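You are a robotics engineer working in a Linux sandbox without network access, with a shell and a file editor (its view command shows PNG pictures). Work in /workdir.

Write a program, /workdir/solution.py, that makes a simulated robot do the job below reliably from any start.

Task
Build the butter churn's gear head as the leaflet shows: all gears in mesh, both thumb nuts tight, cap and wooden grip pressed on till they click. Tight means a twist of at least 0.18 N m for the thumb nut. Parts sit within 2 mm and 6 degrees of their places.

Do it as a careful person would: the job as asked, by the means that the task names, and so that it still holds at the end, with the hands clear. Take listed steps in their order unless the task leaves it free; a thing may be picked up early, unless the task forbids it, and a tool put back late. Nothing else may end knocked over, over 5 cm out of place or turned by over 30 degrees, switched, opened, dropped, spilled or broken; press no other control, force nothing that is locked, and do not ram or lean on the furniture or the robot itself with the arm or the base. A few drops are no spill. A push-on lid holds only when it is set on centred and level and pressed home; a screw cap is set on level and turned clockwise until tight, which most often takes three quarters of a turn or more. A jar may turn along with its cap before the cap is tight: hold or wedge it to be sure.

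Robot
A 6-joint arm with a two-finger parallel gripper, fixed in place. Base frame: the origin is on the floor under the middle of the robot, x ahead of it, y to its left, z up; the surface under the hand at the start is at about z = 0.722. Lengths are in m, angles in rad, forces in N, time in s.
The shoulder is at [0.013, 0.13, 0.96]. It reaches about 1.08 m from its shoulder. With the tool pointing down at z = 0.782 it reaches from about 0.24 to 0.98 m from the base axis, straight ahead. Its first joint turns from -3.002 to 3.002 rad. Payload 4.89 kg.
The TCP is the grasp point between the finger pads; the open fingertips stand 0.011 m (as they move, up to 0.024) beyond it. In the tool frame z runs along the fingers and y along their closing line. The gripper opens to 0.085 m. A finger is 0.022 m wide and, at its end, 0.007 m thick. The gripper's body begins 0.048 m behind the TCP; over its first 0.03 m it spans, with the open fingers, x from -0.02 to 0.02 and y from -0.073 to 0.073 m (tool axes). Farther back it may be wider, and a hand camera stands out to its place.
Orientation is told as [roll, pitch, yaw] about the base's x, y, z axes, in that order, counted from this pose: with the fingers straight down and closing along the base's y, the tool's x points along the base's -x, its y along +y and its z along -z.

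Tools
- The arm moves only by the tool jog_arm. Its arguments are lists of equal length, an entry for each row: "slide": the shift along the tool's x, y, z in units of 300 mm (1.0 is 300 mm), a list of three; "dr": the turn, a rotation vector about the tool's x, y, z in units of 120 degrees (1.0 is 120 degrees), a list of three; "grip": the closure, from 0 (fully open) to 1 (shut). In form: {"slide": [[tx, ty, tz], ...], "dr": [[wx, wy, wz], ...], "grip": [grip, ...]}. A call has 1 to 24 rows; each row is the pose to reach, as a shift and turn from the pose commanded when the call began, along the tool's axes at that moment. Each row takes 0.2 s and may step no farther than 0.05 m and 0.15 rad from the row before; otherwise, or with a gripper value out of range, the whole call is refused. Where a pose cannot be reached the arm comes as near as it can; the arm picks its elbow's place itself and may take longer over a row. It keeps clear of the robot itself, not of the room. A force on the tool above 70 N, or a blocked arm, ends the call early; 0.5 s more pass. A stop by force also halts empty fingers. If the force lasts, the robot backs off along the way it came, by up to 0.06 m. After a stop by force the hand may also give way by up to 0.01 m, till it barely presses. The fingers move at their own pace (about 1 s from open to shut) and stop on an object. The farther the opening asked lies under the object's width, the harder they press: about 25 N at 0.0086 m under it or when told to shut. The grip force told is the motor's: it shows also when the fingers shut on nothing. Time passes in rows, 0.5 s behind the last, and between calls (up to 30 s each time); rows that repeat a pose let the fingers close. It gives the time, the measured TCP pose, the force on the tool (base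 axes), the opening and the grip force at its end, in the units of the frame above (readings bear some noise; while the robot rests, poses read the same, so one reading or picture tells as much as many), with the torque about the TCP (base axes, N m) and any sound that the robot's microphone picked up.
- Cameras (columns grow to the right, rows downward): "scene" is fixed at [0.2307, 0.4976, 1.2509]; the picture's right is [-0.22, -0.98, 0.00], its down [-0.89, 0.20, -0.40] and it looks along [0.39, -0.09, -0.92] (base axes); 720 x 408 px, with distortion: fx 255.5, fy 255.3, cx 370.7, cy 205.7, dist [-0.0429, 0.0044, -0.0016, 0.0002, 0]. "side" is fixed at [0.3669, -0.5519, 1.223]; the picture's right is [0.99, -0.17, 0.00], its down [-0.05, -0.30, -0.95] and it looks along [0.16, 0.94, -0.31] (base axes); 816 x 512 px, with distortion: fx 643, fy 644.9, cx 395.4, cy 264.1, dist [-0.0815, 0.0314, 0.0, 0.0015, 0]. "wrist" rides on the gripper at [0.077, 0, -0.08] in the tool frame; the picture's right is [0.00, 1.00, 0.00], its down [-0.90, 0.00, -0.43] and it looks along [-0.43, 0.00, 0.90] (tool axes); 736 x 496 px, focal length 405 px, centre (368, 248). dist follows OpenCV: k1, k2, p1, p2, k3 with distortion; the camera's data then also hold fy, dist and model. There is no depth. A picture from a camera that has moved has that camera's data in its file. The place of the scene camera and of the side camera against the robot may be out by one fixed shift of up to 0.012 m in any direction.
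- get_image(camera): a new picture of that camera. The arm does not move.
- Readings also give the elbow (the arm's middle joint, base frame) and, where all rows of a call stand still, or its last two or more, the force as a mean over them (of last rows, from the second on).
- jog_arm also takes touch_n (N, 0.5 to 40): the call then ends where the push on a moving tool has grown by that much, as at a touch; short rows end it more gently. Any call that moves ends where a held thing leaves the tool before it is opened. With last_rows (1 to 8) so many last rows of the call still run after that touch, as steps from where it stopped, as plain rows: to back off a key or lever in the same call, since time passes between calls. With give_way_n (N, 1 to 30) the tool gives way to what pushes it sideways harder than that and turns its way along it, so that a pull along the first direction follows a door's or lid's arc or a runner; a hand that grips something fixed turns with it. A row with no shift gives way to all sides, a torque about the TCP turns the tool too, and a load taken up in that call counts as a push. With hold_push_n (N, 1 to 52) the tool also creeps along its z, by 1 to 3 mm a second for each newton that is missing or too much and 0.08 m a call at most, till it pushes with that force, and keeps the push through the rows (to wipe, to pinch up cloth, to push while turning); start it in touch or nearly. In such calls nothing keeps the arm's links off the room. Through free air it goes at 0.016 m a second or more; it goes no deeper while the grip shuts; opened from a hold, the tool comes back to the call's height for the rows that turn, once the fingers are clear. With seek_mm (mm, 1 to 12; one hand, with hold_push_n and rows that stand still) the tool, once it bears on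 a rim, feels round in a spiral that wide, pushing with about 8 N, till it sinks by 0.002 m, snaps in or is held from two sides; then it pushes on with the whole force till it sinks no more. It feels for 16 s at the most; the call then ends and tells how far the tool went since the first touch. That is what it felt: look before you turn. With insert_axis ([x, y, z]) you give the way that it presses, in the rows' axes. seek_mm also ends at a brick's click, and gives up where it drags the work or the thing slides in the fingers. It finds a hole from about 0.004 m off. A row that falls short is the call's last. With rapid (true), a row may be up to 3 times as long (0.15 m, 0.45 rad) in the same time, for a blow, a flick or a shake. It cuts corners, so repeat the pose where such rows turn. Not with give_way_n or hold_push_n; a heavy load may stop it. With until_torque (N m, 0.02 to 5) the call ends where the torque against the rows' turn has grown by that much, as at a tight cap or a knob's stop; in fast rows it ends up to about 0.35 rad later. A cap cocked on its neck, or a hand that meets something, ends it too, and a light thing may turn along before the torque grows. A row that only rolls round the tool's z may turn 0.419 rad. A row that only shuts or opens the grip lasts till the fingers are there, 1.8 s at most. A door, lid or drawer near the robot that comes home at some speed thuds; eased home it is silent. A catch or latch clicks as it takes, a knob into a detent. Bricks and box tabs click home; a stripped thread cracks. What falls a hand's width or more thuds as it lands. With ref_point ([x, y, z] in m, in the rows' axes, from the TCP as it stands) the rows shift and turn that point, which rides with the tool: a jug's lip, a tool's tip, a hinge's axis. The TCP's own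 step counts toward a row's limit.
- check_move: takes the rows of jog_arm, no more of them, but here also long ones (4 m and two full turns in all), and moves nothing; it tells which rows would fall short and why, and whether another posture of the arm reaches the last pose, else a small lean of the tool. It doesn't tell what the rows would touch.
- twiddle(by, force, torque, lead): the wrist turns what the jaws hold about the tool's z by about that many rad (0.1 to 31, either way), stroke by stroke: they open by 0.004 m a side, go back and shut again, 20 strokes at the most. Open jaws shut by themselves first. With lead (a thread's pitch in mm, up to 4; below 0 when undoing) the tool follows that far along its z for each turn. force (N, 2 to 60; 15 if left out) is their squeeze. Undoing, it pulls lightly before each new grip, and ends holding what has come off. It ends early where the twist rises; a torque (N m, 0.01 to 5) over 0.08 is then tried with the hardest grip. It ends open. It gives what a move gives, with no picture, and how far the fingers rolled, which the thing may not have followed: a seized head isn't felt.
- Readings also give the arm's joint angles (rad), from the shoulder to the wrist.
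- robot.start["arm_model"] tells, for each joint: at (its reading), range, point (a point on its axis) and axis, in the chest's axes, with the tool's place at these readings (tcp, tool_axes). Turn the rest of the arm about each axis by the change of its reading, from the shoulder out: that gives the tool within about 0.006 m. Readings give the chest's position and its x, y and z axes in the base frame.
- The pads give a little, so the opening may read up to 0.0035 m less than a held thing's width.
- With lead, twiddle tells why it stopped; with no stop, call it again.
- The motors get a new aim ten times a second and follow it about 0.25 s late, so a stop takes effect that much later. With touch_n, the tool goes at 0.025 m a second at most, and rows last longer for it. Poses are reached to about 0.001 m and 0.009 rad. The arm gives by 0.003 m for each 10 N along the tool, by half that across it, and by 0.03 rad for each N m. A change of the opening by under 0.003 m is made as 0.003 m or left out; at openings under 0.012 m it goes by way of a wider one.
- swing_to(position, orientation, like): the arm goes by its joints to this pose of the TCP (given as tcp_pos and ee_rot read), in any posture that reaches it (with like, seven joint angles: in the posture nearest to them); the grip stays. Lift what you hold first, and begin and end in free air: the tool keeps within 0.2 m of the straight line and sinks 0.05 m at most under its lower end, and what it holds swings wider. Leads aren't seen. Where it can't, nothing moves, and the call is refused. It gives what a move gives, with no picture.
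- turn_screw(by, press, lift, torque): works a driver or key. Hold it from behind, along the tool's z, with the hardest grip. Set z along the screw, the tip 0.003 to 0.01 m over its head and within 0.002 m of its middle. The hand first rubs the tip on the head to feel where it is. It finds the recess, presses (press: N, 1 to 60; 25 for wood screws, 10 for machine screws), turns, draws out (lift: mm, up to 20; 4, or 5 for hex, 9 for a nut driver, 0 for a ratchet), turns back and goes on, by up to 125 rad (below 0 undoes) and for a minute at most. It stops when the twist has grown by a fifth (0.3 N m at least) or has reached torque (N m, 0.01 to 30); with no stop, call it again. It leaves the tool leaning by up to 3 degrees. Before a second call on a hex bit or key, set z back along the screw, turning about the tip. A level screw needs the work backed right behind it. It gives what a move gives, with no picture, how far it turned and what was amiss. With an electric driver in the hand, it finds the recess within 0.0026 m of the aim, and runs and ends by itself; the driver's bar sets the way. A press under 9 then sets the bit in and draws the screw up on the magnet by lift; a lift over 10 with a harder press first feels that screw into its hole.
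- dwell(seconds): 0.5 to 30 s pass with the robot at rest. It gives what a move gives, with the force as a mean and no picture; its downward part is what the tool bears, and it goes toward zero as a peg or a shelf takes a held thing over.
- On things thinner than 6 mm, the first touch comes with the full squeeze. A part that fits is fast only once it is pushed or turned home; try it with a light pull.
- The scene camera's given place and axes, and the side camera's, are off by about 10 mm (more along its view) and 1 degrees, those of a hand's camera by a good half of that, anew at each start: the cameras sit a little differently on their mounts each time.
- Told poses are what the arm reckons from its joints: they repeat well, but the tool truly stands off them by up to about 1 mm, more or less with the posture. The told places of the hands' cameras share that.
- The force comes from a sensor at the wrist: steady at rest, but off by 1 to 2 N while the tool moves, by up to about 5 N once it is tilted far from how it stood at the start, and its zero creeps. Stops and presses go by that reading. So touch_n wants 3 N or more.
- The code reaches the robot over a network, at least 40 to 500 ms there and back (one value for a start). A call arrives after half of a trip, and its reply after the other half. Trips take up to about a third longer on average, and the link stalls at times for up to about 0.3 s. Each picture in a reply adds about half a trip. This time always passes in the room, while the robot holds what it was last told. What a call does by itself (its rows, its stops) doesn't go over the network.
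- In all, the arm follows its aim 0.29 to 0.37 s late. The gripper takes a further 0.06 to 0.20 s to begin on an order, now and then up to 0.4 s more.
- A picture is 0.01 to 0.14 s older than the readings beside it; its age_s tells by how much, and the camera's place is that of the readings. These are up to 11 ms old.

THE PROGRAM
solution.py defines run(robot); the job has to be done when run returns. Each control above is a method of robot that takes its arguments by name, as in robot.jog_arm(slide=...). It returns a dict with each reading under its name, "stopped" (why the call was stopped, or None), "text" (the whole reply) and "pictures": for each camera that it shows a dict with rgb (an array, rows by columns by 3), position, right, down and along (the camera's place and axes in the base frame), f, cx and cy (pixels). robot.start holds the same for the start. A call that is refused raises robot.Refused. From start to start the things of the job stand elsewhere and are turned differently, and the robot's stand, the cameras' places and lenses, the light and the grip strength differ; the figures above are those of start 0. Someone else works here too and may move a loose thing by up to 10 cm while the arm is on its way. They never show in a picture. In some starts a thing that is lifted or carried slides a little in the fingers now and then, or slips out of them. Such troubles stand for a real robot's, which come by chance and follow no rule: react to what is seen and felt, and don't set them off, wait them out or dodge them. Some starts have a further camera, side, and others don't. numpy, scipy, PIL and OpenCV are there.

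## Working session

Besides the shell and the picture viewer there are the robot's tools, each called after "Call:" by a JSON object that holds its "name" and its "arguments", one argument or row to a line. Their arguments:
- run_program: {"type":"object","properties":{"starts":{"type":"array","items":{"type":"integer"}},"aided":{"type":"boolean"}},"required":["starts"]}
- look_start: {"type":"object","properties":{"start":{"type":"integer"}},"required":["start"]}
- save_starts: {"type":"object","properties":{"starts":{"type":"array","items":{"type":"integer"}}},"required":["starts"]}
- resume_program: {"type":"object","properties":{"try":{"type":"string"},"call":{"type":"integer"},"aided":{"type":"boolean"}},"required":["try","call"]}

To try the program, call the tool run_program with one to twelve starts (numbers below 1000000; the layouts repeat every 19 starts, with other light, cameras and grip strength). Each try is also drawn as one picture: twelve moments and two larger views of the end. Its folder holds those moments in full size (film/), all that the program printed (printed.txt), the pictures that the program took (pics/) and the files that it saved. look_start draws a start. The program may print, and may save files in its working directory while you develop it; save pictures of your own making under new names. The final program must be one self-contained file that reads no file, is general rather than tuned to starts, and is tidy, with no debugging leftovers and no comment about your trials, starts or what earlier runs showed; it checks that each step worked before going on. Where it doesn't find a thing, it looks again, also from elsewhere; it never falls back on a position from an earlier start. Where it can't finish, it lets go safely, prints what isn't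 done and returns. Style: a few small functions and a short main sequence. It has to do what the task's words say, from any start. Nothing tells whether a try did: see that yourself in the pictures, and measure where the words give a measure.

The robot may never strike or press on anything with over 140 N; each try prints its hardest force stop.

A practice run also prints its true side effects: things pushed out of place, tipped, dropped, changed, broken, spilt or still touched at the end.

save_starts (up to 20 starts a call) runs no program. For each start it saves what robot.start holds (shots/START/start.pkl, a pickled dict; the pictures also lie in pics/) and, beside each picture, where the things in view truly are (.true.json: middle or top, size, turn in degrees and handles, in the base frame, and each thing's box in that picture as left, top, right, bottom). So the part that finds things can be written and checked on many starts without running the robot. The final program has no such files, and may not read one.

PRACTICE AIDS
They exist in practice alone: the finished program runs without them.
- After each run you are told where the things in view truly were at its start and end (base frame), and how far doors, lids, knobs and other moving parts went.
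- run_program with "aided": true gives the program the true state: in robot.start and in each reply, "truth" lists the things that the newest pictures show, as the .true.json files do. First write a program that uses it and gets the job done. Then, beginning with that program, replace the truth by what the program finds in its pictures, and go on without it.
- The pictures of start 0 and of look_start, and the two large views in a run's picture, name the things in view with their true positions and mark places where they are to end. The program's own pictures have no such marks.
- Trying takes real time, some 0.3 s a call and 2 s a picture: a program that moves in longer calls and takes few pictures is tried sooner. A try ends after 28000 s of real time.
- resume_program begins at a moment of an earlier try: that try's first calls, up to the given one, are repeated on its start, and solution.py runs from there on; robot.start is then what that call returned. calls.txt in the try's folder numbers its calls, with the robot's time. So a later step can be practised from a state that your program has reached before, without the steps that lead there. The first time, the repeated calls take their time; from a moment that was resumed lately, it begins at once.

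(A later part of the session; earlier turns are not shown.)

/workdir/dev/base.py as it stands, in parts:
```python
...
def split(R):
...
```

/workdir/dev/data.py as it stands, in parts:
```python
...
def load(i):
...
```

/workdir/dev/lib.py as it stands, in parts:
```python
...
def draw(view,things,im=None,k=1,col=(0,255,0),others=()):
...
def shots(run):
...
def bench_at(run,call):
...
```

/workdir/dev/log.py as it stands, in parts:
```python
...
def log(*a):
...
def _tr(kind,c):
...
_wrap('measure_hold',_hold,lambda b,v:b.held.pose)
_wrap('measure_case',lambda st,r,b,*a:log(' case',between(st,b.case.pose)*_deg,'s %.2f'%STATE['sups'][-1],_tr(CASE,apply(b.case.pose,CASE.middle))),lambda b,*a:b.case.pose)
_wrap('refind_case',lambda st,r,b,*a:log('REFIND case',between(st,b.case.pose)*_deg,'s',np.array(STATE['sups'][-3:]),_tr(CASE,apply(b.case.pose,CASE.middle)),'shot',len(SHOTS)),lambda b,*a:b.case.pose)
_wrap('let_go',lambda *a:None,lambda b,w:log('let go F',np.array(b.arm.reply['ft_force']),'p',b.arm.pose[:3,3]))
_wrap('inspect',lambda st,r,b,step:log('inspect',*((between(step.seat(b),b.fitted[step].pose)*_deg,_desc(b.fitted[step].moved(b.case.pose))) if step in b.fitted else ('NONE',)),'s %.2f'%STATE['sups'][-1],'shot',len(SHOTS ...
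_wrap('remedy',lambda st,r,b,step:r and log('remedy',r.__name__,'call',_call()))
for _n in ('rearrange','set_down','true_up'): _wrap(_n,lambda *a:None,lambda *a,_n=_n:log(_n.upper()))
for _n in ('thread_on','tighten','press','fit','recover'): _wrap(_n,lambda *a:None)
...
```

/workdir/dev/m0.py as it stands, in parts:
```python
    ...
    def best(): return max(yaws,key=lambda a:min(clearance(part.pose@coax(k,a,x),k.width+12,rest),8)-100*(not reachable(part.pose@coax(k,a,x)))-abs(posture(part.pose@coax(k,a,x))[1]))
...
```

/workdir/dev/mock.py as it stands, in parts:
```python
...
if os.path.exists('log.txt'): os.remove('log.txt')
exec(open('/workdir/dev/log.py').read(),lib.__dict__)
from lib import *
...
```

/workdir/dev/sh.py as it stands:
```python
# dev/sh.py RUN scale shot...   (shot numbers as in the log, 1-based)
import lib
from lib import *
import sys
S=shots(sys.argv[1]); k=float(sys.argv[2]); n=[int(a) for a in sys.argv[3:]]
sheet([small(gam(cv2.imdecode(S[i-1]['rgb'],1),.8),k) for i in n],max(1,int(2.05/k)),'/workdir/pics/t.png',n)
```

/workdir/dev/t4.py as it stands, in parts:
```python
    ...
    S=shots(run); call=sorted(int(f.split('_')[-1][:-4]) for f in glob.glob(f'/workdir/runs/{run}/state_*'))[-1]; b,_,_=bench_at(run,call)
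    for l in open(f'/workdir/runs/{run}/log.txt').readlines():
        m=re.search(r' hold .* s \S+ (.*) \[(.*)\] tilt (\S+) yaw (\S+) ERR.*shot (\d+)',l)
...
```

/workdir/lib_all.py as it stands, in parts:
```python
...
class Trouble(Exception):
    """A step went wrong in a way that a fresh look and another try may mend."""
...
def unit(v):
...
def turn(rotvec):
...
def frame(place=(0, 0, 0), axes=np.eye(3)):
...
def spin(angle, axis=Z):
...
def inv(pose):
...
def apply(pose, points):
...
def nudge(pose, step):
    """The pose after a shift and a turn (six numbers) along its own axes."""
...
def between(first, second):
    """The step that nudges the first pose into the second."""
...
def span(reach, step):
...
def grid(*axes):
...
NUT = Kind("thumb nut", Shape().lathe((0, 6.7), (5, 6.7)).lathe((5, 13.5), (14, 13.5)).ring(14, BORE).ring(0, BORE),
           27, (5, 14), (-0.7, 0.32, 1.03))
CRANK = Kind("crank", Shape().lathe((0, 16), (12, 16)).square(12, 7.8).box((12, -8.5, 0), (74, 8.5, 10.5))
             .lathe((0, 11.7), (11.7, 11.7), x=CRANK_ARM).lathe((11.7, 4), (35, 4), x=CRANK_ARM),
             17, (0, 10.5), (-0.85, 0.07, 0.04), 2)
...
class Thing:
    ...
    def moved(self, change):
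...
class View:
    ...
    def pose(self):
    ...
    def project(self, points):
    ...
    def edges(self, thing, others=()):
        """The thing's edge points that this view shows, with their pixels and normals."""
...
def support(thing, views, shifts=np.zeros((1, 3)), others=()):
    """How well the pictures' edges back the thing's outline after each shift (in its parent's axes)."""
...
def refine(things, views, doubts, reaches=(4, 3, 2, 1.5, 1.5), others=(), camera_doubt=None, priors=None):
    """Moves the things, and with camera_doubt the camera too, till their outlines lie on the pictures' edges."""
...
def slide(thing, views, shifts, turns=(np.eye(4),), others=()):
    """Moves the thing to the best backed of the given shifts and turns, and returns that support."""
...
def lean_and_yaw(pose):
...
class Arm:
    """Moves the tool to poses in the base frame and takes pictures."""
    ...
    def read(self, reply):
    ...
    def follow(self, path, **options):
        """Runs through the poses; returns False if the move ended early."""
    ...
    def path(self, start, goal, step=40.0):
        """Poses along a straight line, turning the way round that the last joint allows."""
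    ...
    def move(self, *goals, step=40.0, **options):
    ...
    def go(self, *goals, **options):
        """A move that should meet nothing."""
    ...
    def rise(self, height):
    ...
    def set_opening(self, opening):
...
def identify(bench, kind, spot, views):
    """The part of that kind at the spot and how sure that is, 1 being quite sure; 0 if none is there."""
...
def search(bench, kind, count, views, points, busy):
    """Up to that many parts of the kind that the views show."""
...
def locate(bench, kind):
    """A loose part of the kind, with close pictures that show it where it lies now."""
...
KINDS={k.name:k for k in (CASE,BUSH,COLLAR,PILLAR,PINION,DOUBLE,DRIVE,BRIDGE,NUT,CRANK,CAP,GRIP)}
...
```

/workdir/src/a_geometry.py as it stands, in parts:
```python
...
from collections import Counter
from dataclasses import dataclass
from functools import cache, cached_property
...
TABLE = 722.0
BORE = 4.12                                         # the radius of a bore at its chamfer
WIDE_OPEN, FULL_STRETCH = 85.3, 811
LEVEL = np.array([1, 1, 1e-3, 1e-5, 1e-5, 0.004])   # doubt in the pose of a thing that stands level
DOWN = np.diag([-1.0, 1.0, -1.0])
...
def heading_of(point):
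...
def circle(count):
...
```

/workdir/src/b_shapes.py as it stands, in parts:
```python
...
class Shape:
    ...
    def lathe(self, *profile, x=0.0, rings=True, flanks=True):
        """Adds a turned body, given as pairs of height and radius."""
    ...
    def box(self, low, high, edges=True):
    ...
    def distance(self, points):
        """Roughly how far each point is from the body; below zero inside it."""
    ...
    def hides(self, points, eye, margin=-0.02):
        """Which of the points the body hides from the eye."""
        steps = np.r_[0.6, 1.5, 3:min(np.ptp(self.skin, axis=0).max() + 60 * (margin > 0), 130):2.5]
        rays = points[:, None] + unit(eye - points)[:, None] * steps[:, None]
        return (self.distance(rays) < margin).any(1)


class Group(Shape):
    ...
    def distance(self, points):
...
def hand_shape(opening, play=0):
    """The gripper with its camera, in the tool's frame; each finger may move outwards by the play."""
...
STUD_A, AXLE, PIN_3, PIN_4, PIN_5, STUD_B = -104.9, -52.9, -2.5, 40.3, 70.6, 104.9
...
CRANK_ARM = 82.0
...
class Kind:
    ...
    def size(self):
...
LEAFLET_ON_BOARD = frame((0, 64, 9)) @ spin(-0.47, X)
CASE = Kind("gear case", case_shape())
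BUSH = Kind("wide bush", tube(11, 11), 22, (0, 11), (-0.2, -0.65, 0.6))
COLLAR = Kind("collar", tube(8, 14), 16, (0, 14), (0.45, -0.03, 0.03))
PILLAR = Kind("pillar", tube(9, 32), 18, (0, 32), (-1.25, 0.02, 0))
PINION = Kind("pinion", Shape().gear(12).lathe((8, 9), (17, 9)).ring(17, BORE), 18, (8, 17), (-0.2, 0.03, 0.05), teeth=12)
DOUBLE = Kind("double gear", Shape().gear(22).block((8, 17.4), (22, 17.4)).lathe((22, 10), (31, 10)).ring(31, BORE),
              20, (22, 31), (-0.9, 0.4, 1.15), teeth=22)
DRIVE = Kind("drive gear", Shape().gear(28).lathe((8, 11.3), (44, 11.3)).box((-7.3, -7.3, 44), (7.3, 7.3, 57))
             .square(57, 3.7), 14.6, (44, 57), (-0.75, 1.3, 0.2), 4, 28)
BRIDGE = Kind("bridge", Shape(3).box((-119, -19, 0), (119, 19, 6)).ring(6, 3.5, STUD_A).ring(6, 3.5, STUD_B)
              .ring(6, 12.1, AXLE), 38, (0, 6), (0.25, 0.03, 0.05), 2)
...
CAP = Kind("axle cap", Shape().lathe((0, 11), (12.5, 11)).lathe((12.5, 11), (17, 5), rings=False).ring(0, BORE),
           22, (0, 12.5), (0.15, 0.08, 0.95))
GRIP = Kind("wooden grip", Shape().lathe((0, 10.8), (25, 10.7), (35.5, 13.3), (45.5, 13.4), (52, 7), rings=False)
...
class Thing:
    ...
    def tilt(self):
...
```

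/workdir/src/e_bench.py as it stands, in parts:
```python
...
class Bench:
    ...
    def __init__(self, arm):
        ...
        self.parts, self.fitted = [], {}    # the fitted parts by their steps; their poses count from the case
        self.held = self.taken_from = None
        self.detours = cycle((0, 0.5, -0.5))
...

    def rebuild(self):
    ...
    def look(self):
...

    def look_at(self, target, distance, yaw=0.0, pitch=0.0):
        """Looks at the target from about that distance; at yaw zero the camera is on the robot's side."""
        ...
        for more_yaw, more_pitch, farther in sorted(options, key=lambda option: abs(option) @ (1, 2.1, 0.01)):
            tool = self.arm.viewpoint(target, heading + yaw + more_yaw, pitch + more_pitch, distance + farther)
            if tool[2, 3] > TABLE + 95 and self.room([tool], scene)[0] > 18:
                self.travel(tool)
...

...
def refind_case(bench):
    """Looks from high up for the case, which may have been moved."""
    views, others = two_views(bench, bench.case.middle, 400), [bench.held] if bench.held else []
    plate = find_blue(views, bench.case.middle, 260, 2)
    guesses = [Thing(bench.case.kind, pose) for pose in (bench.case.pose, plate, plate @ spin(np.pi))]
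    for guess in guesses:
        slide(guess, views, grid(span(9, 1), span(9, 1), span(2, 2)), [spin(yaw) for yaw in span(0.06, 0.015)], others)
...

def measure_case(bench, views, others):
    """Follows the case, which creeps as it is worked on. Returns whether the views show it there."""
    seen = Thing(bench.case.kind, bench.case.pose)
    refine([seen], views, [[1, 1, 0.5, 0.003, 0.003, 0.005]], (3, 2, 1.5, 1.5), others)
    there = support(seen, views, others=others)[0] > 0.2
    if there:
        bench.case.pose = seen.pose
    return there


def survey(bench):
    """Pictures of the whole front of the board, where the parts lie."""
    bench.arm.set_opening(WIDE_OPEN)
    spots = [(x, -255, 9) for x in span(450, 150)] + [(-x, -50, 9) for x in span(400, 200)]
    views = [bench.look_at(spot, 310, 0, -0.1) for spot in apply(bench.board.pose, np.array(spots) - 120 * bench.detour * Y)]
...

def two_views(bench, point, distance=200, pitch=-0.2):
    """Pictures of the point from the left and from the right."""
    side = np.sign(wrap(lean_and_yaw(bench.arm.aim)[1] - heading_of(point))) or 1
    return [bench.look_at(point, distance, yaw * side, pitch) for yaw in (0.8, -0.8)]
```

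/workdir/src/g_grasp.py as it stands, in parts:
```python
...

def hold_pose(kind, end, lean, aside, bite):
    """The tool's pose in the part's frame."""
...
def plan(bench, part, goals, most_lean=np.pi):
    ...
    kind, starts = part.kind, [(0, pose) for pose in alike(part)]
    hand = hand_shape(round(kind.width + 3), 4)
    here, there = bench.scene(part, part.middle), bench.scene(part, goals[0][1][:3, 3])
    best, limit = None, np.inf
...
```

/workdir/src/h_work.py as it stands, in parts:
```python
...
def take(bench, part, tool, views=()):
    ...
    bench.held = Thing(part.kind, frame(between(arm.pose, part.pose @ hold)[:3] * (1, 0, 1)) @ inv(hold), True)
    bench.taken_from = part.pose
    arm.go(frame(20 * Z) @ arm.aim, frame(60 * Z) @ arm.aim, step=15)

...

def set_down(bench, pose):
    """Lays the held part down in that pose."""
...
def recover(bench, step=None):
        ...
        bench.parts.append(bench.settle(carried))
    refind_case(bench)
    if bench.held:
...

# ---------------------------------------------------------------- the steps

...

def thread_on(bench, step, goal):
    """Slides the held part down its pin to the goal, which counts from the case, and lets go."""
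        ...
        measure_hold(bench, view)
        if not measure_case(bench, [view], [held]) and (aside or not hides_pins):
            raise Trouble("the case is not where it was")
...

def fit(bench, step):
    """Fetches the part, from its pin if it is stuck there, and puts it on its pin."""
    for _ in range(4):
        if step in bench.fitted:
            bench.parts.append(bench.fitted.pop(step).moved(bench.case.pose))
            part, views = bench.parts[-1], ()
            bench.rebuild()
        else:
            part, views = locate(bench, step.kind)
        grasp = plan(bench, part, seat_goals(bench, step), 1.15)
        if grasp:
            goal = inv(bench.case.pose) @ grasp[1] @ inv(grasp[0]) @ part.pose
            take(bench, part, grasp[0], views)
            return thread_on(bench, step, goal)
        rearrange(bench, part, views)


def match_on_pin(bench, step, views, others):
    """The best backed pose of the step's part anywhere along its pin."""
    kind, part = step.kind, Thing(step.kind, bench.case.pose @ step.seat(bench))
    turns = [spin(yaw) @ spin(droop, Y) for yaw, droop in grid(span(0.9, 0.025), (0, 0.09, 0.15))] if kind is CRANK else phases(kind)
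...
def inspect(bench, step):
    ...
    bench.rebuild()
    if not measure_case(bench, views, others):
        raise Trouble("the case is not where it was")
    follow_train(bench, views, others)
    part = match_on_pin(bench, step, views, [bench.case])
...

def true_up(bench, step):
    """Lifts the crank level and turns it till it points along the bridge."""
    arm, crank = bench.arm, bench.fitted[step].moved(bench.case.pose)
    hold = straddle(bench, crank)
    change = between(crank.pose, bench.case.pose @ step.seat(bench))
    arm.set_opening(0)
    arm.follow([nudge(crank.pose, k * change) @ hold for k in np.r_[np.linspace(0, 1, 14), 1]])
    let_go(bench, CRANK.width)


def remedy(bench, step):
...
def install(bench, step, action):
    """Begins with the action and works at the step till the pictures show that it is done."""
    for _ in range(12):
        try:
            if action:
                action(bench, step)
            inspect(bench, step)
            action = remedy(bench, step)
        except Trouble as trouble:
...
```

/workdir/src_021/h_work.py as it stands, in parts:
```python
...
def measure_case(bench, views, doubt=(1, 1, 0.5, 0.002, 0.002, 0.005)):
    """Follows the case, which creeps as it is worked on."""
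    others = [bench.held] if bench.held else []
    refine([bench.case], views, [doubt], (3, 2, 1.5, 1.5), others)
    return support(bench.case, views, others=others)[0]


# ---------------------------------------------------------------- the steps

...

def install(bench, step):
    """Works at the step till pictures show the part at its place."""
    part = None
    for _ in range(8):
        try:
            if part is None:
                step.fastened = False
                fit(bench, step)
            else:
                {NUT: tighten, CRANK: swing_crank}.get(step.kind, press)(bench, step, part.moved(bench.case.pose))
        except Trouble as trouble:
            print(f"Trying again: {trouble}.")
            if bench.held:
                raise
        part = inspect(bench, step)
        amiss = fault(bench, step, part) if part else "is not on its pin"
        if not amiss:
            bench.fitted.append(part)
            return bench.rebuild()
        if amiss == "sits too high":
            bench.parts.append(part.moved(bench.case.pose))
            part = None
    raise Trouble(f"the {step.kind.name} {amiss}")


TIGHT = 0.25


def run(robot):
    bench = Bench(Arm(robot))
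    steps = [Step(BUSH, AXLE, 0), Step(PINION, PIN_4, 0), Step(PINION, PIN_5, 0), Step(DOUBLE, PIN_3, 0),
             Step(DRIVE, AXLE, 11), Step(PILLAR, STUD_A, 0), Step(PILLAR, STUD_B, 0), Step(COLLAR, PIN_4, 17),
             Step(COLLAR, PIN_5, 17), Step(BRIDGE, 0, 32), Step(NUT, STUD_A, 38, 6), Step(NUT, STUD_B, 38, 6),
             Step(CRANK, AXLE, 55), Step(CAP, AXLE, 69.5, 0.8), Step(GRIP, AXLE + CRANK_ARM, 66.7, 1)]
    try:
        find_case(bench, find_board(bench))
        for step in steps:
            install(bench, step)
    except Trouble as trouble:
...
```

```bash
cd /workdir; ./py dev/sh.py 022_start62 0.5 130 131 132 133 136 137 >/dev/null; cat > dev/t5.py <<'E'
import lib
from lib import *
S=shots('022_start62')
for i in (130,131,132,133,134):
    s=S[i-1]; print(i,s['t'],s['tool'][:3,3],np.degrees(lean_and_yaw(s['tool'])[0]),np.degrees(lean_and_yaw(s['tool'])[1]),s['opening'],[(t['name'],t['centre'],t['yaw'],t['tilt']) for t in s['truth'] if t['name'] in('gear case','crank','drive gear')])
E
./py dev/t5.py; cat runs/022_start62/printed.txt | head
```

```text
130 1365.9 [570.  411.8 901.1] [ 0.07 -0.09  0.  ] 37.586031360582005 16.0 [('gear case', [0.564, 0.398, 0.781], -135.0, 0), ('drive gear', [0.601, 0.435, 0.792], 38.0, 0), ('crank', [0.57, 0.412, 0.894], -142.0, 0)]
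131 1368.4 [570.  411.9 864.4] [ 0.16 -0.02  0.  ] 37.58614595221742 16.0 [('gear case', [0.564, 0.398, 0.781], -135.0, 0), ('drive gear', [0.601, 0.435, 0.792], 38.0, 0), ('crank', [0.57, 0.412, 0.856], -142.0, 0)]
132 1384.6 [582.6 368.2 911.1] [18.8  6.8 -0. ] 109.8933051060919 85.3 [('gear case', [0.559, 0.4, 0.781], -136.0, 0), ('drive gear', [0.597, 0.436, 0.792], 53.0, 1), ('crank', [0.573, 0.404, 0.823], -127.0, 5)]
133 1389.6 [534.  399.2 911.6] [  6.27 -18.99   0.  ] 18.27735366467326 85.3 [('gear case', [0.559, 0.4, 0.781], -136.0, 0), ('drive gear', [0.597, 0.436, 0.792], 53.0, 1), ('crank', [0.573, 0.404, 0.823], -127.0, 5)]
134 1396.1 [ 452.3  495.3 1031.7] [-7.26 -8.87  0.  ] -39.30490474597447 85.3 [('gear case', [0.559, 0.4, 0.781], -136.0, 0), ('drive gear', [0.597, 0.436, 0.792], 53.0, 1), ('crank', [0.573, 0.404, 0.823], -127.0, 5)]
Trying again: the arm stopped on its way (stopped in row 6: the held thing left the tool; the commanded pose is now the measured one).
Trying again: the case is not where it was.
Not done: the crank is not in its place.
```

View /workdir/pics/t.png

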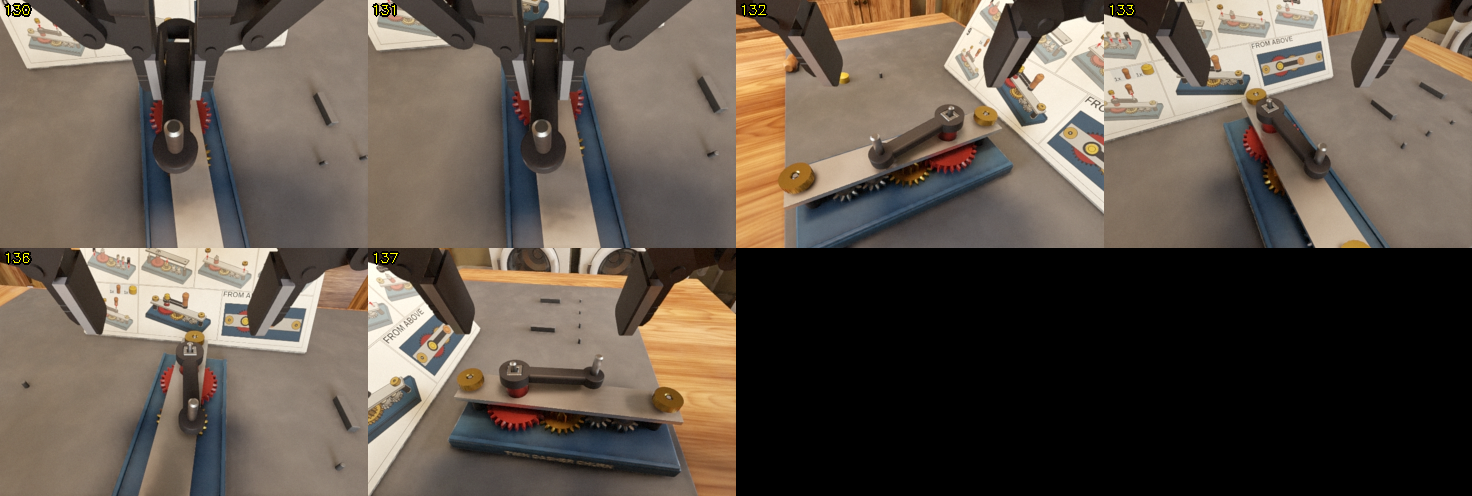

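```bash
cd /workdir; rm -rf src_022; cp -r src src_022
python3 - <<'E'
import re
def sub(f,a,b):
    s=open(f).read(); assert s.count(a)==1,(f,a,s.count(a)); open(f,'w').write(s.replace(a,b))
sub('src/b_shapes.py','''        steps = np.r_[0.6, 1.5, 3:min(np.ptp(self.skin, axis=0).max() + 60 * (margin > 0), 130):2.5]
        rays = points[:, None] + unit(eye - points)[:, None] * steps[:, None]
        return (self.distance(rays) < margin).any(1)
''','''        middle, reach = (self.skin.min(0) + self.skin.max(0)) / 2, np.linalg.norm(np.ptp(self.skin, axis=0)) / 2
        way = unit(eye - points)
        steps = np.maximum(((middle - points) * way).sum(1) - reach, 0)[:, None] + np.r_[0.6, 1.5, 3:min(2 * reach, 200):2.5]
        return (self.distance(points[:, None] + way[:, None] * steps[..., None]) < margin).any(1)
''')
sub('src/e_bench.py','''    def look_at(self, target, distance, yaw=0.0, pitch=0.0):''','''    def look_at(self, target, distance, yaw=0.0, pitch=0.0, aside=0.0):''')
sub('src/e_bench.py','''distance + farther)
            if tool''','''distance + farther) @ frame(aside * Y)
            if tool''')
sub('src/e_bench.py','''    views, others = two_views(bench, bench.case.middle, 400), [bench.held] if bench.held else []
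    plate = find_blue(views, bench.case.middle, 260, 2)
    guesses = [Thing(bench.case.kind, pose) for pose in (bench.case.pose, plate, plate @ spin(np.pi))]
''','''    others = [bench.held] if bench.held else []
    views = two_views(bench, bench.case.middle, 400, aside=170 * len(others))
    plate = find_blue(views, bench.case.middle, 260, 2)
    plate = plate @ spin(np.pi * (plate[:3, 0] @ bench.case.pose[:3, 0] < 0))
    guesses = [Thing(bench.case.kind, pose) for pose in (bench.case.pose, plate)]
''')
sub('src/e_bench.py','''    """Follows the case, which creeps as it is worked on. Returns whether the views show it there."""
    seen = Thing(bench.case.kind, bench.case.pose)
    refine([seen], views, [[1, 1, 0.5, 0.003, 0.003, 0.005]], (3, 2, 1.5, 1.5), others)
    there = support(seen, views, others=others)[0] > 0.2
    if there:
        bench.case.pose = seen.pose
    return there
''','''    """Follows the case, which creeps as it is worked on. Returns False if too little of it is in sight."""
    seen = Thing(bench.case.kind, bench.case.pose)
    if sum(len(view.edges(seen, others)[0]) for view in views) < 100:
        return False
    refine([seen], views, [[1, 1, 0.5, 0.003, 0.003, 0.005]], (3, 2, 1.5, 1.5), others)
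    if support(seen, views, others=others) < 0.17:
        raise Trouble("the case is not where it was")
    bench.case.pose = seen.pose
    return True
''')
sub('src/e_bench.py','''def two_views(bench, point, distance=200, pitch=-0.2):''','''def two_views(bench, point, distance=200, pitch=-0.2, aside=0.0):''')
sub('src/e_bench.py','''    return [bench.look_at(point, distance, yaw * side, pitch) for yaw in (0.8, -0.8)]''','''    return [bench.look_at(point, distance, 0.8 * way, pitch, aside * way) for way in (side, -side)]''')
E
cat > dev/t6.py <<'E'
# visible case edges and support at the hover looks
import lib
from lib import *
import sys,re
for run in sys.argv[1:]:
    L=open(f'/workdir/runs/{run}/log.txt').read().split('\n'); S=None; seen=0
    for i,l in enumerate(L):
        m=re.search(r'===== .* call (\d+)',l)
        if m: call=int(m.group(1)); seen=0
        m=re.search(r' hold.*/\S+ (.*?) \[(.*?)\] tilt.* yaw (-?\d+) ERR.*shot (\d+)',l)
        if m and ' case' in L[i+1] and seen<2:
            seen+=1
            bench,S,view=bench_at(run,call); v=view(int(m.group(4))); k=KINDS[m.group(1)]
            R=turn(Z*np.radians(float(m.group(3)))); R=R@(np.diag([1,-1,-1]) if 'tilt 17' in l else np.eye(3))
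            held=Thing(k,inv(v.tool)@frame(np.array(m.group(2).split(),float)-R@k.middle,R),True)
            n=len(v.edges(bench.case,[held])[0]); c=Thing(bench.case.kind,bench.case.pose)
            refine([c],[v],[[1,1,.5,.003,.003,.005]],(3,2,1.5,1.5),[held])
            far=[]
            for d in ((8,0),(0,8),(-30,20),(60,-30)):
                f=Thing(c.kind,c.pose@frame((*d,0))); refine([f],[v],[[1,1,.5,.003,.003,.005]],(3,2,1.5,1.5),[held]); far.append(support(f,[v],others=[held])[0])
            print(run[-2:],'%-12s'%k.name,'n',n,'of',len(c.kind.shape.points),'s %.2f'%support(c,[v],others=[held])[0],'old',re.search(r's (\S+)',L[i+1]).group(1),'moved',np.array(far))
E
./py dev/t6.py 022_start59 022_start60 022_start61 022_start67 022_start69 022_start58| cut -c1-120
```

```text
59 wide bush    n 177 of 168 s 0.72 old 0.60 moved [ 0.09  0.   -0.   -0.06]
59 wide bush    n 117 of 168 s 0.72 old 0.63 moved [ 0.12  0.    0.01 -0.04]
59 pinion       n 246 of 266 s 0.70 old 0.56 moved [ 0.13  0.   -0.02  0.02]
59 pinion       n 200 of 266 s 0.72 old 0.72 moved [ 0.06  0.01 -0.01  0.04]
59 pinion       n 303 of 568 s 0.68 old 0.65 moved [ 0.08  0.02 -0.01  0.  ]
59 pinion       n 207 of 568 s 0.69 old 0.69 moved [ 0.06  0.03  0.04 -0.01]
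59 double gear  n 421 of 870 s 0.53 old 0.53 moved [0.02 0.02 0.02 0.04]
59 double gear  n 420 of 870 s 0.60 old 0.60 moved [0.09 0.01 0.03 0.03]
59 drive gear   n 462 of 1378 s 0.57 old 0.55 moved [ 0.08  0.05  0.   -0.  ]
59 drive gear   n 409 of 1378 s 0.58 old 0.58 moved [ 0.08  0.03  0.01 -0.01]
59 pillar       n 513 of 2094 s 0.66 old 0.66 moved [ 0.06  0.02  0.   -0.01]
59 pillar       n 493 of 2094 s 0.65 old 0.66 moved [ 0.08 -0.   -0.   -0.03]
59 pillar       n 342 of 2178 s 0.54 old 0.31 moved [ 0.06 -0.02 -0.    0.  ]
59 pillar       n 210 of 2178 s 0.56 old 0.47 moved [ 0.02 -0.05  0.02 -0.01]
59 collar       n 618 of 2262 s 0.53 old 0.52 moved [ 0.01 -0.01  0.    0.02]
59 collar       n 471 of 2262 s 0.50 old 0.51 moved [ 0.02 -0.   -0.01  0.  ]
59 collar       n 513 of 2340 s 0.58 old 0.54 moved [ 0.04 -0.02 -0.03  0.02]
59 collar       n 340 of 2340 s 0.60 old 0.60 moved [ 0.07 -0.02 -0.02  0.  ]
59 bridge       n 600 of 2418 s 0.60 old 0.54 moved [ 0.03  0.07  0.01 -0.01]
59 bridge       n 15 of 2418 s 0.05 old 0.08 moved [ 0.03 -0.01  0.01  0.04]
59 thumb nut    n 391 of 2847 s 0.67 old 0.67 moved [ 0.2  -0.    0.04 -0.02]
59 thumb nut    n 352 of 2847 s 0.70 old 0.70 moved [ 0.21 -0.01  0.01 -0.01]
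59 thumb nut    n 253 of 3001 s 0.50 old 0.50 moved [ 0.19  0.05  0.02 -0.01]
59 thumb nut    n 112 of 3001 s 0.24 old 0.24 moved [ 0.11  0.05 -0.   -0.01]
59 crank        n 275 of 3155 s 0.63 old 0.63 moved [0.2  0.01 0.08 0.  ]
59 crank        n 247 of 3155 s 0.55 old 0.55 moved [ 0.19 -0.01  0.02 -0.02]
59 wooden grip  n 992 of 3565 s 0.65 old 0.65 moved [ 0.17  0.07 -0.02  0.01]
59 wooden grip  n 1010 of 3565 s 0.62 old 0.62 moved [ 0.15  0.05  0.01 -0.  ]
59 axle cap     n 595 of 3677 s 0.52 old 0.49 moved [0.22 0.01 0.03 0.  ]
59 axle cap     n 516 of 3677 s 0.47 old 0.47 moved [ 0.17 -0.    0.05 -0.  ]
60 wide bush    n 248 of 168 s 0.51 old 0.35 moved [ 0.27 -0.    0.01 -0.01]
60 wide bush    n 198 of 168 s 0.62 old 0.50 moved [0.33 0.2  0.01 0.01]
60 pinion       n 128 of 266 s 0.61 old 0.58 moved [ 0.11  0.   -0.    0.04]
60 pinion       n 131 of 266 s 0.66 old 0.66 moved [ 0.18  0.06  0.   -0.01]
60 pinion       n 262 of 568 s 0.57 old 0.57 moved [ 0.04 -0.05 -0.   -0.02]
60 pinion       n 257 of 568 s 0.55 old 0.55 moved [ 0.02 -0.01 -0.01 -0.05]
60 double gear  n 130 of 870 s 0.66 old 0.64 moved [0.22 0.12 0.02 0.03]
60 double gear  n 226 of 870 s 0.72 old 0.72 moved [0.11 0.04 0.02 0.03]
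60 drive gear   n 69 of 1378 s 0.23 old 0.07 moved [ 0.04  0.1  -0.03 -0.  ]
60 drive gear   n 73 of 1378 s 0.26 old 0.06 moved [ 0.02  0.09 -0.03 -0.  ]
61 wide bush    n 255 of 168 s 0.62 old 0.45 moved [ 0.3  -0.05  0.01  0.01]
61 wide bush    n 228 of 168 s 0.70 old 0.62 moved [ 0.34  0.06  0.   -0.02]
61 pinion       n 150 of 266 s 0.65 old 0.65 moved [ 0.13 -0.   -0.04  0.04]
61 pinion       n 152 of 266 s 0.68 old 0.69 moved [ 0.2   0.03 -0.02  0.04]
61 pinion       n 268 of 568 s 0.61 old 0.61 moved [ 0.09 -0.08  0.01 -0.02]
61 pinion       n 267 of 568 s 0.56 old 0.56 moved [ 0.08 -0.01 -0.01 -0.04]
61 double gear  n 140 of 870 s 0.71 old 0.70 moved [ 0.14  0.12 -0.01  0.04]
61 double gear  n 275 of 870 s 0.70 old 0.70 moved [0.12 0.03 0.02 0.07]
61 drive gear   n 99 of 1378 s 0.34 old 0.14 moved [ 0.14  0.06  0.02 -0.01]
61 drive gear   n 100 of 1378 s 0.39 old 0.14 moved [ 0.12  0.05 -0.    0.  ]
67 wide bush    n 252 of 168 s 0.54 old 0.40 moved [ 0.24 -0.03 -0.02 -0.04]
67 wide bush    n 188 of 168 s 0.59 old 0.48 moved [ 0.24  0.01 -0.01 -0.05]
67 pinion       n 132 of 266 s 0.64 old 0.57 moved [ 0.06  0.02 -0.    0.03]
67 pinion       n 142 of 266 s 0.41 old 0.68 moved [ 0.11 -0.04 -0.    0.01]
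67 pinion       n 264 of 568 s 0.60 old 0.60 moved [ 0.1  -0.08  0.02 -0.  ]
67 pinion       n 255 of 568 s 0.54 old 0.55 moved [ 0.1  -0.04  0.01 -0.04]
67 double gear  n 128 of 870 s 0.66 old 0.62 moved [0.19 0.02 0.02 0.02]
67 double gear  n 218 of 870 s 0.70 old 0.70 moved [ 0.1  -0.01  0.07  0.03]
67 drive gear   n 73 of 1378 s 0.23 old 0.03 moved [ 0.08  0.03 -0.01 -0.  ]
67 drive gear   n 73 of 1378 s 0.24 old 0.03 moved [ 0.05  0.05 -0.01 -0.  ]
69 wide bush    n 252 of 168 s 0.56 old 0.37 moved [0.34 0.02 0.01 0.03]
69 wide bush    n 217 of 168 s 0.66 old 0.55 moved [ 0.34 -0.01 -0.02  0.01]
69 pinion       n 146 of 266 s 0.66 old 0.62 moved [ 0.18 -0.03  0.01  0.01]
69 pinion       n 148 of 266 s 0.66 old 0.67 moved [ 0.27 -0.04 -0.    0.  ]
69 pinion       n 256 of 568 s 0.60 old 0.60 moved [ 0.07 -0.01  0.01 -0.03]
69 pinion       n 262 of 568 s 0.53 old 0.53 moved [ 0.08 -0.01  0.01 -0.04]
69 double gear  n 180 of 870 s 0.64 old 0.65 moved [0.19 0.02 0.02 0.04]
69 double gear  n 291 of 870 s 0.67 old 0.69 moved [0.15 0.   0.02 0.04]
69 drive gear   n 86 of 1378 s 0.32 old 0.07 moved [0.13 0.08 0.01 0.02]
69 drive gear   n 87 of 1378 s 0.35 old 0.11 moved [ 0.14  0.1  -0.    0.01]
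58 wide bush    n 168 of 168 s 0.62 old 0.48 moved [ 0.11 -0.   -0.01  0.01]
58 wide bush    n 121 of 168 s 0.62 old 0.54 moved [ 0.16  0.02  0.   -0.04]
58 pinion       n 273 of 266 s 0.71 old 0.66 moved [0.2  0.07 0.01 0.01]
58 pinion       n 215 of 266 s 0.73 old 0.73 moved [ 0.15 -0.01  0.02  0.04]
58 pinion       n 304 of 568 s 0.71 old 0.68 moved [ 0.15  0.02 -0.01 -0.02]
58 pinion       n 212 of 568 s 0.76 old 0.76 moved [ 0.1   0.02 -0.05 -0.01]
58 double gear  n 428 of 870 s 0.50 old 0.50 moved [0.04 0.02 0.03 0.02]
58 double gear  n 458 of 870 s 0.53 old 0.53 moved [ 0.1  -0.    0.02  0.03]
58 drive gear   n 466 of 1378 s 0.52 old 0.50 moved [ 0.08  0.06 -0.03  0.04]
58 drive gear   n 425 of 1378 s 0.55 old 0.55 moved [ 0.02  0.05 -0.02  0.03]
58 pillar       n 520 of 2094 s 0.63 old 0.63 moved [ 0.1   0.01 -0.02  0.01]
58 pillar       n 492 of 2094 s 0.66 old 0.65 moved [ 0.11  0.01 -0.    0.07]
58 pillar       n 442 of 2178 s 0.49 old 0.34 moved [ 0.04  0.03  0.03 -0.02]
58 pillar       n 273 of 2178 s 0.55 old 0.48 moved [ 0.09  0.01  0.02 -0.02]
58 collar       n 645 of 2262 s 0.58 old 0.57 moved [-0.    0.02 -0.02  0.01]
58 collar       n 485 of 2262 s 0.53 old 0.54 moved [ 0.01 -0.   -0.01  0.01]
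58 collar       n 523 of 2340 s 0.59 old 0.56 moved [ 0.05  0.02 -0.04 -0.  ]
58 collar       n 354 of 2340 s 0.63 old 0.64 moved [ 0.04  0.02  0.   -0.02]
58 bridge       n 652 of 2418 s 0.56 old 0.52 moved [0.05 0.06 0.03 0.01]
58 bridge       n 44 of 2418 s 0.10 old 0.10 moved [ 0.05 -0.02  0.03  0.02]
58 thumb nut    n 448 of 2847 s 0.62 old 0.62 moved [ 0.18  0.01  0.   -0.02]
58 thumb nut    n 369 of 2847 s 0.66 old 0.66 moved [0.17 0.   0.03 0.01]
58 thumb nut    n 459 of 3001 s 0.59 old 0.56 moved [0.19 0.09 0.04 0.04]
58 thumb nut    n 275 of 3001 s 0.51 old 0.50 moved [ 0.15  0.08 -0.02  0.03]
58 crank        n 245 of 3155 s 0.39 old 0.41 moved [ 0.18 -0.03 -0.02 -0.01]
58 crank        n 206 of 3155 s 0.35 old 0.36 moved [ 0.16 -0.05  0.06 -0.01]
58 wooden grip  n 354 of 3565 s 0.59 old 0.59 moved [ 0.26  0.05 -0.01  0.05]
58 wooden grip  n 281 of 3565 s 0.51 old 0.52 moved [ 0.15  0.03 -0.02  0.05]
58 axle cap     n 569 of 3677 s 0.59 old 0.53 moved [0.23 0.03 0.01 0.03]
58 axle cap     n 487 of 3677 s 0.59 old 0.59 moved [ 0.17  0.04 -0.02  0.03]
```

```bash
cd /workdir; python3 - <<'E'
import re
def sub(f,a,b):
    s=open(f).read(); assert s.count(a)==1,(f,a,s.count(a)); open(f,'w').write(s.replace(a,b))
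def subfun(f,name,new):
    s=open(f).read(); m=re.search(r'^def %s\(.*?(?=^\S|\Z)'%name,s,re.S|re.M); assert m,name
    m=re.search(r'^def %s\(.*?\n(?=\n\n\S|\Z)'%name,s,re.S|re.M)
    open(f,'w').write(s[:m.start()]+new.strip('\n')+'\n'+s[m.end():])
open('dev/ed.py','w').write('''import re
def sub(f,a,b):
    s=open(f).read(); assert s.count(a)==1,(f,a,s.count(a)); open(f,'w').write(s.replace(a,b))
def subfun(f,name,new):
    s=open(f).read(); m=re.search(r'^def %s\\(.*?\\n(?=\\n\\n\\S|\\n*\\Z)'%name,s,re.S|re.M); assert m,name
    open(f,'w').write(s[:m.start()]+new.strip('\\n')+'\\n'+s[m.end():])
''')
subfun('src/e_bench.py','refind_case','''
def search_case(case, guesses, views, others):
    """Of the case as it is and the best matches near the guessed poses, the one that the views back best."""
    trials = [Thing(case.kind, pose) for pose in guesses]
    for trial in trials:
        slide(trial, views, grid(span(12, 1), span(12, 1), span(2, 2)), [spin(yaw) for yaw in span(0.06, 0.015)], others)
        refine([trial], views, [[2, 2, 2, 0.01, 0.01, 0.02]], (2, 1.5, 1.5), others)
    return max([case, *trials], key=lambda trial: support(trial, views, others=others)[0] + 0.03 * (trial is case))


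def refind_case(bench):
    """Looks from high up for the case, which may have been moved."""
    others = [bench.held] if bench.held else []
    views = two_views(bench, bench.case.middle, 400, aside=170 * len(others))
    plate = find_blue(views, bench.case.middle, 260, 2)
    plate = plate @ spin(np.pi * (plate[:3, 0] @ bench.case.pose[:3, 0] < 0))
    bench.case = search_case(bench.case, [bench.case.pose, plate], views, others)
''')
subfun('src/e_bench.py','measure_case','''
def measure_case(bench, views, others):
    """Follows the case, which creeps as it is worked on. Returns False if too little of it is in sight."""
    seen = Thing(bench.case.kind, bench.case.pose)
    if sum(len(view.edges(seen, others)[0]) for view in views) < max(110, 0.06 * len(seen.kind.shape.points)):
        return False
    refine([seen], views, [[1, 1, 0.5, 0.003, 0.003, 0.005]], (3, 2, 1.5, 1.5), others)
    if support(seen, views, others=others) < 0.4:
        seen = search_case(seen, [bench.case.pose], views, others)
    if support(seen, views, others=others) < 0.22:
        raise Trouble("the case is not where it was")
    bench.case = seen
    return True
''')
subfun('src/h_work.py','thread_on','''
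def sight(bench, tool):
    """Measures the hold and the case from that pose. Returns False if the held part hides the case."""
    bench.travel(tool)
    view = bench.look()
    measure_hold(bench, view)
    return measure_case(bench, [view], [bench.held])


def thread_on(bench, step, goal):
    """Slides the held part down its pin to the goal, which counts from the case, and lets go."""
    arm, held, seat = bench.arm, bench.held, step.seat(bench)
    lead = step.lead - apply(inv(seat), apply(goal, held.kind.shape.skin))[:, 2].min()

    def tool(height, twist=0.0):
        return bench.case.pose @ seat @ frame(Z * height, turn(Z * twist)) @ inv(seat) @ goal @ inv(held.pose)

    def height():
        return (arm.pose - tool(0))[:3, 3] @ (bench.case.pose @ seat)[:3, 2]

    any(sight(bench, tool(lead + 45) @ frame(aside * Y)) for aside in (0, 80, -80))
    sight(bench, tool(lead + 9))
    arm.latched = step.fastened = False
    arm.go(tool(lead + 4))
    twist, twists = 0, cycle(np.array([0.5, 0.25, -0.25, -0.5]) * 2 * np.pi / (step.kind.teeth or 36))
    for _ in range(6):
        if arm.move(tool(0, twist), step=1.5, touch_n=7) or height() < 2 or arm.opening < EMPTY:
            break
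        if height() > min(lead - 4, 14):
            down = arm.aim[:3, :3].T @ -(bench.case.pose @ seat)[:3, 2]
            arm.follow([arm.aim] * 4, hold_push_n=9, seek_mm=4, insert_axis=down.tolist())
        elif step.kind.teeth or step.kind is CRANK:
            arm.move(tool(height() + 1.5, twist), tool(height() + 1.5, twist := next(twists)))
        else:
            break
    if height() > lead - 4:
        raise Trouble(f"the {step.kind.name} does not find its pin")
    bench.fitted[step] = held.moved(inv(bench.case.pose) @ arm.pose)
    let_go(bench, step.kind.width)
''')
sub('src/h_work.py','''    if not measure_case(bench, views, others):
        raise Trouble("the case is not where it was")
    follow_train''','''    measure_case(bench, views, others)
    follow_train''')
subfun('src/h_work.py','true_up','''
def true_up(bench, step):
    """Lifts the crank level and turns it till it points along the bridge, taking up the play in its socket."""
    arm, crank, seat = bench.arm, bench.fitted[step].moved(bench.case.pose), bench.case.pose @ step.seat(bench)
    hold, yaw = straddle(bench, crank), between(seat, crank.pose)[5]
    change = between(crank.pose, seat @ spin(-0.06 * np.sign(yaw) * (abs(yaw) > 0.025)))
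    arm.set_opening(0)
    arm.follow([nudge(crank.pose, k * change) @ hold for k in np.r_[np.linspace(0, 1, 14), 1, 1]] + [seat @ hold] * 3)
    let_go(bench, CRANK.width)
''')
subfun('src/h_work.py','remedy','''
def remedy(bench, step, fussy):
    """What has still to be done at the step, if anything."""
    if step not in bench.fitted:
        return fit
    _, _, height, _, droop, yaw = between(step.seat(bench), bench.fitted[step].pose)
    if height > step.rest + (5 if step.kind is CRANK else 2.5 if step.rest else 1.8):
        return fit
    if step.kind is CRANK and (np.array([height, droop, abs(yaw)]) > ((1.5, 0.102, 0.04) if fussy else (2, 0.115, 0.1))).any():
        return true_up
    if step.kind is NUT and (height > 1.8 or not step.fastened):
        return tighten
    return press if step.rest and not step.fastened else None
''')
sub('src/h_work.py','''    for _ in range(12):
        try:
            if action:''','''    for attempt in range(12):
        try:
            if action:''')
sub('src/h_work.py','action = remedy(bench, step)','action = remedy(bench, step, attempt < 4)')
E
sed -n '/^def install/,$p' src/h_work.py
```

```text
def install(bench, step, action):
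    """Begins with the action and works at the step till the pictures show that it is done."""
    for attempt in range(12):
        try:
            if action:
                action(bench, step)
            inspect(bench, step)
            action = remedy(bench, step, attempt < 4)
        except Trouble as trouble:
            print(f"Trying again: {trouble}.")
            action = recover
        if not action:
            return
    raise Trouble(f"the {step.kind.name} is not in its place")


TIGHT = 0.25
EMPTY = 5


def run(robot):
    bench = Bench(Arm(robot))
    crank = Step(CRANK, AXLE, 55)
    steps = [Step(BUSH, AXLE, 0), Step(PINION, PIN_4, 0), Step(PINION, PIN_5, 0), Step(DOUBLE, PIN_3, 0),
             Step(DRIVE, AXLE, 11), Step(PILLAR, STUD_A, 0), Step(PILLAR, STUD_B, 0), Step(COLLAR, PIN_4, 17),
             Step(COLLAR, PIN_5, 17), Step(BRIDGE, 0, 32), Step(NUT, STUD_A, 38, 6), Step(NUT, STUD_B, 38, 6),
             crank, Step(GRIP, AXLE + CRANK_ARM, 66.7, 1), crank, Step(CAP, AXLE, 69.8, 0.8), crank]
    try:
        find_case(bench, find_board(bench))
        for step in steps:
            install(bench, step, None if step is crank else fit)
    except Trouble as trouble:
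        print(f"Not done: {trouble}.")
    bench.arm.rise(TABLE + 300)
```

```bash
cd /workdir; python3 - <<'E'
import sys; sys.path.insert(0,'dev')
from ed import *
H='src/h_work.py'
sub(H,"    bench.taken_from = part.pose\n","")
sub('src/e_bench.py',"self.held = self.taken_from = None","self.held = None")
s=open(H).read()
a=s.index('def set_down'); b=s.index('# ---------------------------------------------------------------- the steps')
s=s[:a]+'''def resting_goals(bench, kind):
    """Poses in which such a part may be let go on a free patch of the board, each with a cost."""
    if kind is BRIDGE:
        return [(0, bench.board.pose @ BRIDGE_ON_BOARD @ spin(end)) for end in (0, np.pi)]
    points, taken = apply(bench.board.pose, grid(span(330, 30), np.arange(-210, -20, 30), [9])), bench.scene().skin
    free = cdist(points[:, :2], taken[taken[:, 2] > points[0, 2] + 5, :2]).min(1)
    spot = frame(points[np.argmax(np.minimum(free, 90 + kind.size[0] / 2) - 0.1 * abs(np.hypot(*points.T[:2]) - 620))])
    poses = [(abs(tilt), bench.settle(Thing(kind, spot @ spin(yaw) @ spin(tilt, Y) @ frame(-kind.middle))).pose)
             for tilt, yaw in grid([0] if kind.ways == 2 else (0, np.pi / 2, -np.pi / 2), circle(12))]
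    return [(2 * tilt + 0.3 * drop, frame(drop * Z) @ pose) for tilt, pose in poses for drop in (0, 4)]


def set_down(bench):
    """Lays the held part on the board, upright if the hold allows."""
    arm, held = bench.arm, bench.held
    _, tool = easiest(ranked(resting_goals(bench, held.kind), inv(held.pose)), open_hand(held.kind), bench.scene())
    if tool is None:
        raise Trouble(f"there is no place to lay the {held.kind.name} down")
    bench.travel(frame(65 * Z) @ tool)
    arm.move(tool, step=3, touch_n=5)
    bench.parts.append(bench.settle(held.moved(arm.pose)))
    let_go(bench, held.kind.width)


def recover(bench, step=None):
    """Rises clear of what went wrong, finds the case anew and frees the hand."""
    arm, bench.detour = bench.arm, next(bench.detours)
    carried = bench.held and bench.held.moved(arm.pose)
    arm.rise(TABLE + 220)
    if carried and arm.opening < EMPTY:
        bench.held = None
        bench.parts.append(bench.settle(carried))
    refind_case(bench)
    if bench.held:
        set_down(bench)


def withdraw(bench):
    """Lets go of what the hand may still hold, where it is borne, and rises clear."""
    if bench.held:
        with suppress(Trouble):
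            recover(bench)
    if bench.held:
        bench.arm.move(raised(bench.arm.aim, TABLE), touch_n=5)
        let_go(bench, bench.held.kind.width)
    bench.arm.rise(TABLE + 300)


'''+s[b:]
open(H,'w').write(s)
subfun(H,'fit','''
def fit(bench, step):
    """Fetches the part, from its pin if it is stuck there, and puts it on its pin."""
    for _ in range(4):
        if step in bench.fitted:
            bench.parts.append(bench.fitted.pop(step).moved(bench.case.pose))
            part, views = bench.parts[-1], ()
            bench.rebuild()
        else:
            part, views = locate(bench, step.kind)
        direct = plan(bench, part, seat_goals(bench, step), 1.15)
        start, end = direct or plan(bench, part, resting_goals(bench, part.kind)) or (None, None)
        if start is None:
            raise Trouble(f"the {part.kind.name} cannot be gripped as it lies")
        goal = inv(bench.case.pose) @ end @ inv(start) @ part.pose
        take(bench, part, start, views)
        if direct:
            return thread_on(bench, step, goal)
        set_down(bench)
''')
sub('src/g_grasp.py','''    hand = hand_shape(round(kind.width + 3), 4)
''','''    hand = open_hand(kind)
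''')
sub('src/g_grasp.py','''def hold_pose(''','''def open_hand(kind):
    """The room that the hand takes up as it grips or frees such a part."""
    return hand_shape(round(kind.width + 3), 4)


def hold_pose(''')
sub('src/b_shapes.py','''CASE = Kind(''','''BRIDGE_ON_BOARD = frame((288, -60, 21))
CASE = Kind(''')
sub('src/b_shapes.py','''.lathe((8, 11.3), (44, 11.3)).box((-7.3, -7.3, 44)''','''.lathe((8, 11.3), (44.5, 11.3)).box((-7.3, -7.3, 44.5)''')
sub('src/a_geometry.py','''from dataclasses''','''from contextlib import suppress
from dataclasses''')
sub('src/a_geometry.py','''WIDE_OPEN, FULL_STRETCH = 85.3, 811
''','''WIDE_OPEN, EMPTY = 85.3, 5                          # openings of the gripper
FULL_STRETCH = 811
TIGHT = 0.25                                        # N m
''')
s=open(H).read()
s=s[:s.index('def install')]+'''def install(bench, step):
    """Works at the step till the pictures show that it is done."""
    action = None if step in bench.fitted else fit
    for attempt in range(14):
        try:
            if action:
                action(bench, step)
            inspect(bench, step)
            action = remedy(bench, step, attempt < 4)
        except Trouble as trouble:
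            print(f"Trying again: {trouble}.")
            action = recover
        if not action:
            return
    raise Trouble(f"the {step.kind.name} is not in its place")


def leaflet_steps():
    """The steps in the leaflet's order. The crank is looked at again after each push that may cock it."""
    crank = Step(CRANK, AXLE, 56)
    return [Step(BUSH, AXLE, 0), Step(PINION, PIN_4, 0), Step(PINION, PIN_5, 0), Step(DOUBLE, PIN_3, 0),
            Step(DRIVE, AXLE, 11), Step(PILLAR, STUD_A, 0), Step(PILLAR, STUD_B, 0), Step(COLLAR, PIN_4, 17),
            Step(COLLAR, PIN_5, 17), Step(BRIDGE, 0, 32), Step(NUT, STUD_A, 38, 6), Step(NUT, STUD_B, 38, 6),
            crank, Step(GRIP, AXLE + CRANK_ARM, 67.7, 1), crank, Step(CAP, AXLE, 69.8, 0.8), crank]


def run(robot):
    bench, steps = Bench(Arm(robot)), leaflet_steps()
    try:
        find_case(bench, find_board(bench))
        while steps:
            install(bench, steps[0])
            steps.pop(0)
        print("The gear head is built.")
    except (Trouble, robot.Refused) as trouble:
        print(f"Stopped: {trouble}. Not done: {', '.join(step.kind.name for step in dict.fromkeys(steps))}.")
    withdraw(bench)
'''
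open(H,'w').write(s)
sub('dev/log.py',"for _n in ('rearrange','set_down','true_up')","for _n in ('set_down','true_up')")
sub('dev/log.py',"lambda st,r,b,step:r and log('remedy'","lambda st,r,b,step,*a:r and log('remedy'")
sub('dev/log.py',"'s %.2f'%STATE['sups'][-1],_tr(CASE,apply(b.case.pose,CASE.middle))),lambda b,*a:b.case.pose)\n_wrap('refind","'s %.2f'%STATE['sups'][-1] if r else 'HIDDEN',_tr(CASE,apply(b.case.pose,CASE.middle))),lambda b,*a:b.case.pose)\n_wrap('refind")
E
cat > dev/t7.py <<'E'
import lib
from lib import *
for run in ('022_start57','022_start58','022_start59','022_start62','022_start68','022_start70'):
    S=shots(run); import glob
    call=min(int(f.split('_')[-1][:-4]) for f in glob.glob(f'/workdir/runs/{run}/state_*.pkl') if len(pickle.load(open(f,'rb'))['parts'])>5)
    b,S,view=bench_at(run,call)
    print(run,[ (np.round(between(b.board.pose,p.pose)*[1,1,1,57,57,57])) for p in b.parts if p.kind is BRIDGE])
b,S,view=bench_at('022_start66',156)
V=[view(51),view(52)]
part=[p for p in b.parts if p.kind is DRIVE][0]; b.parts.remove(part)
print([t for t in S[51]['truth'] if t['name']=='drive gear'])
sc,p=identify(b,DRIVE,frame(part.middle),V); print(sc,p.middle,np.degrees(p.tilt),np.degrees(heading_of(p.pose[:3,0])),p.pose[:3,2])
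ims=[]
for v in V:
    u=v.project(p.middle); im=draw(v,[p],k=3); x,y=(u*3).astype(int); ims.append(im[y-270:y+270,x-300:x+300])
cv2.imwrite('/workdir/pics/t.png',np.hstack(ims)[::-1,::-1,::-1])
E
./py dev/t7.py
```

```text
022_start57 [array([290., -60.,  21.,   0.,   0.,  -0.])]
022_start58 [array([290., -61.,  22.,   0.,   0.,   0.])]
022_start59 [array([291., -61.,  21.,   0.,   0.,   0.])]
022_start62 [array([291., -60.,  21.,   0.,  -0.,  -0.])]
022_start68 [array([290., -61.,  21.,  -0.,  -0.,  -0.])]
022_start70 [array([291., -60.,  21.,   0.,   0.,  -0.])]
[{'name': 'drive gear', 'centre': [0.239, 0.559, 0.757], 'size': [0.074, 0.074, 0.057], 'yaw': 163.0, 'tilt': 11, 'foot_top_z': [0.72, 0.795]}]
0.7915860597235336 [237.77 557.84 755.86] 16.07128158400436 -117.82366650696005 [-0.2  -0.19  0.96]
```

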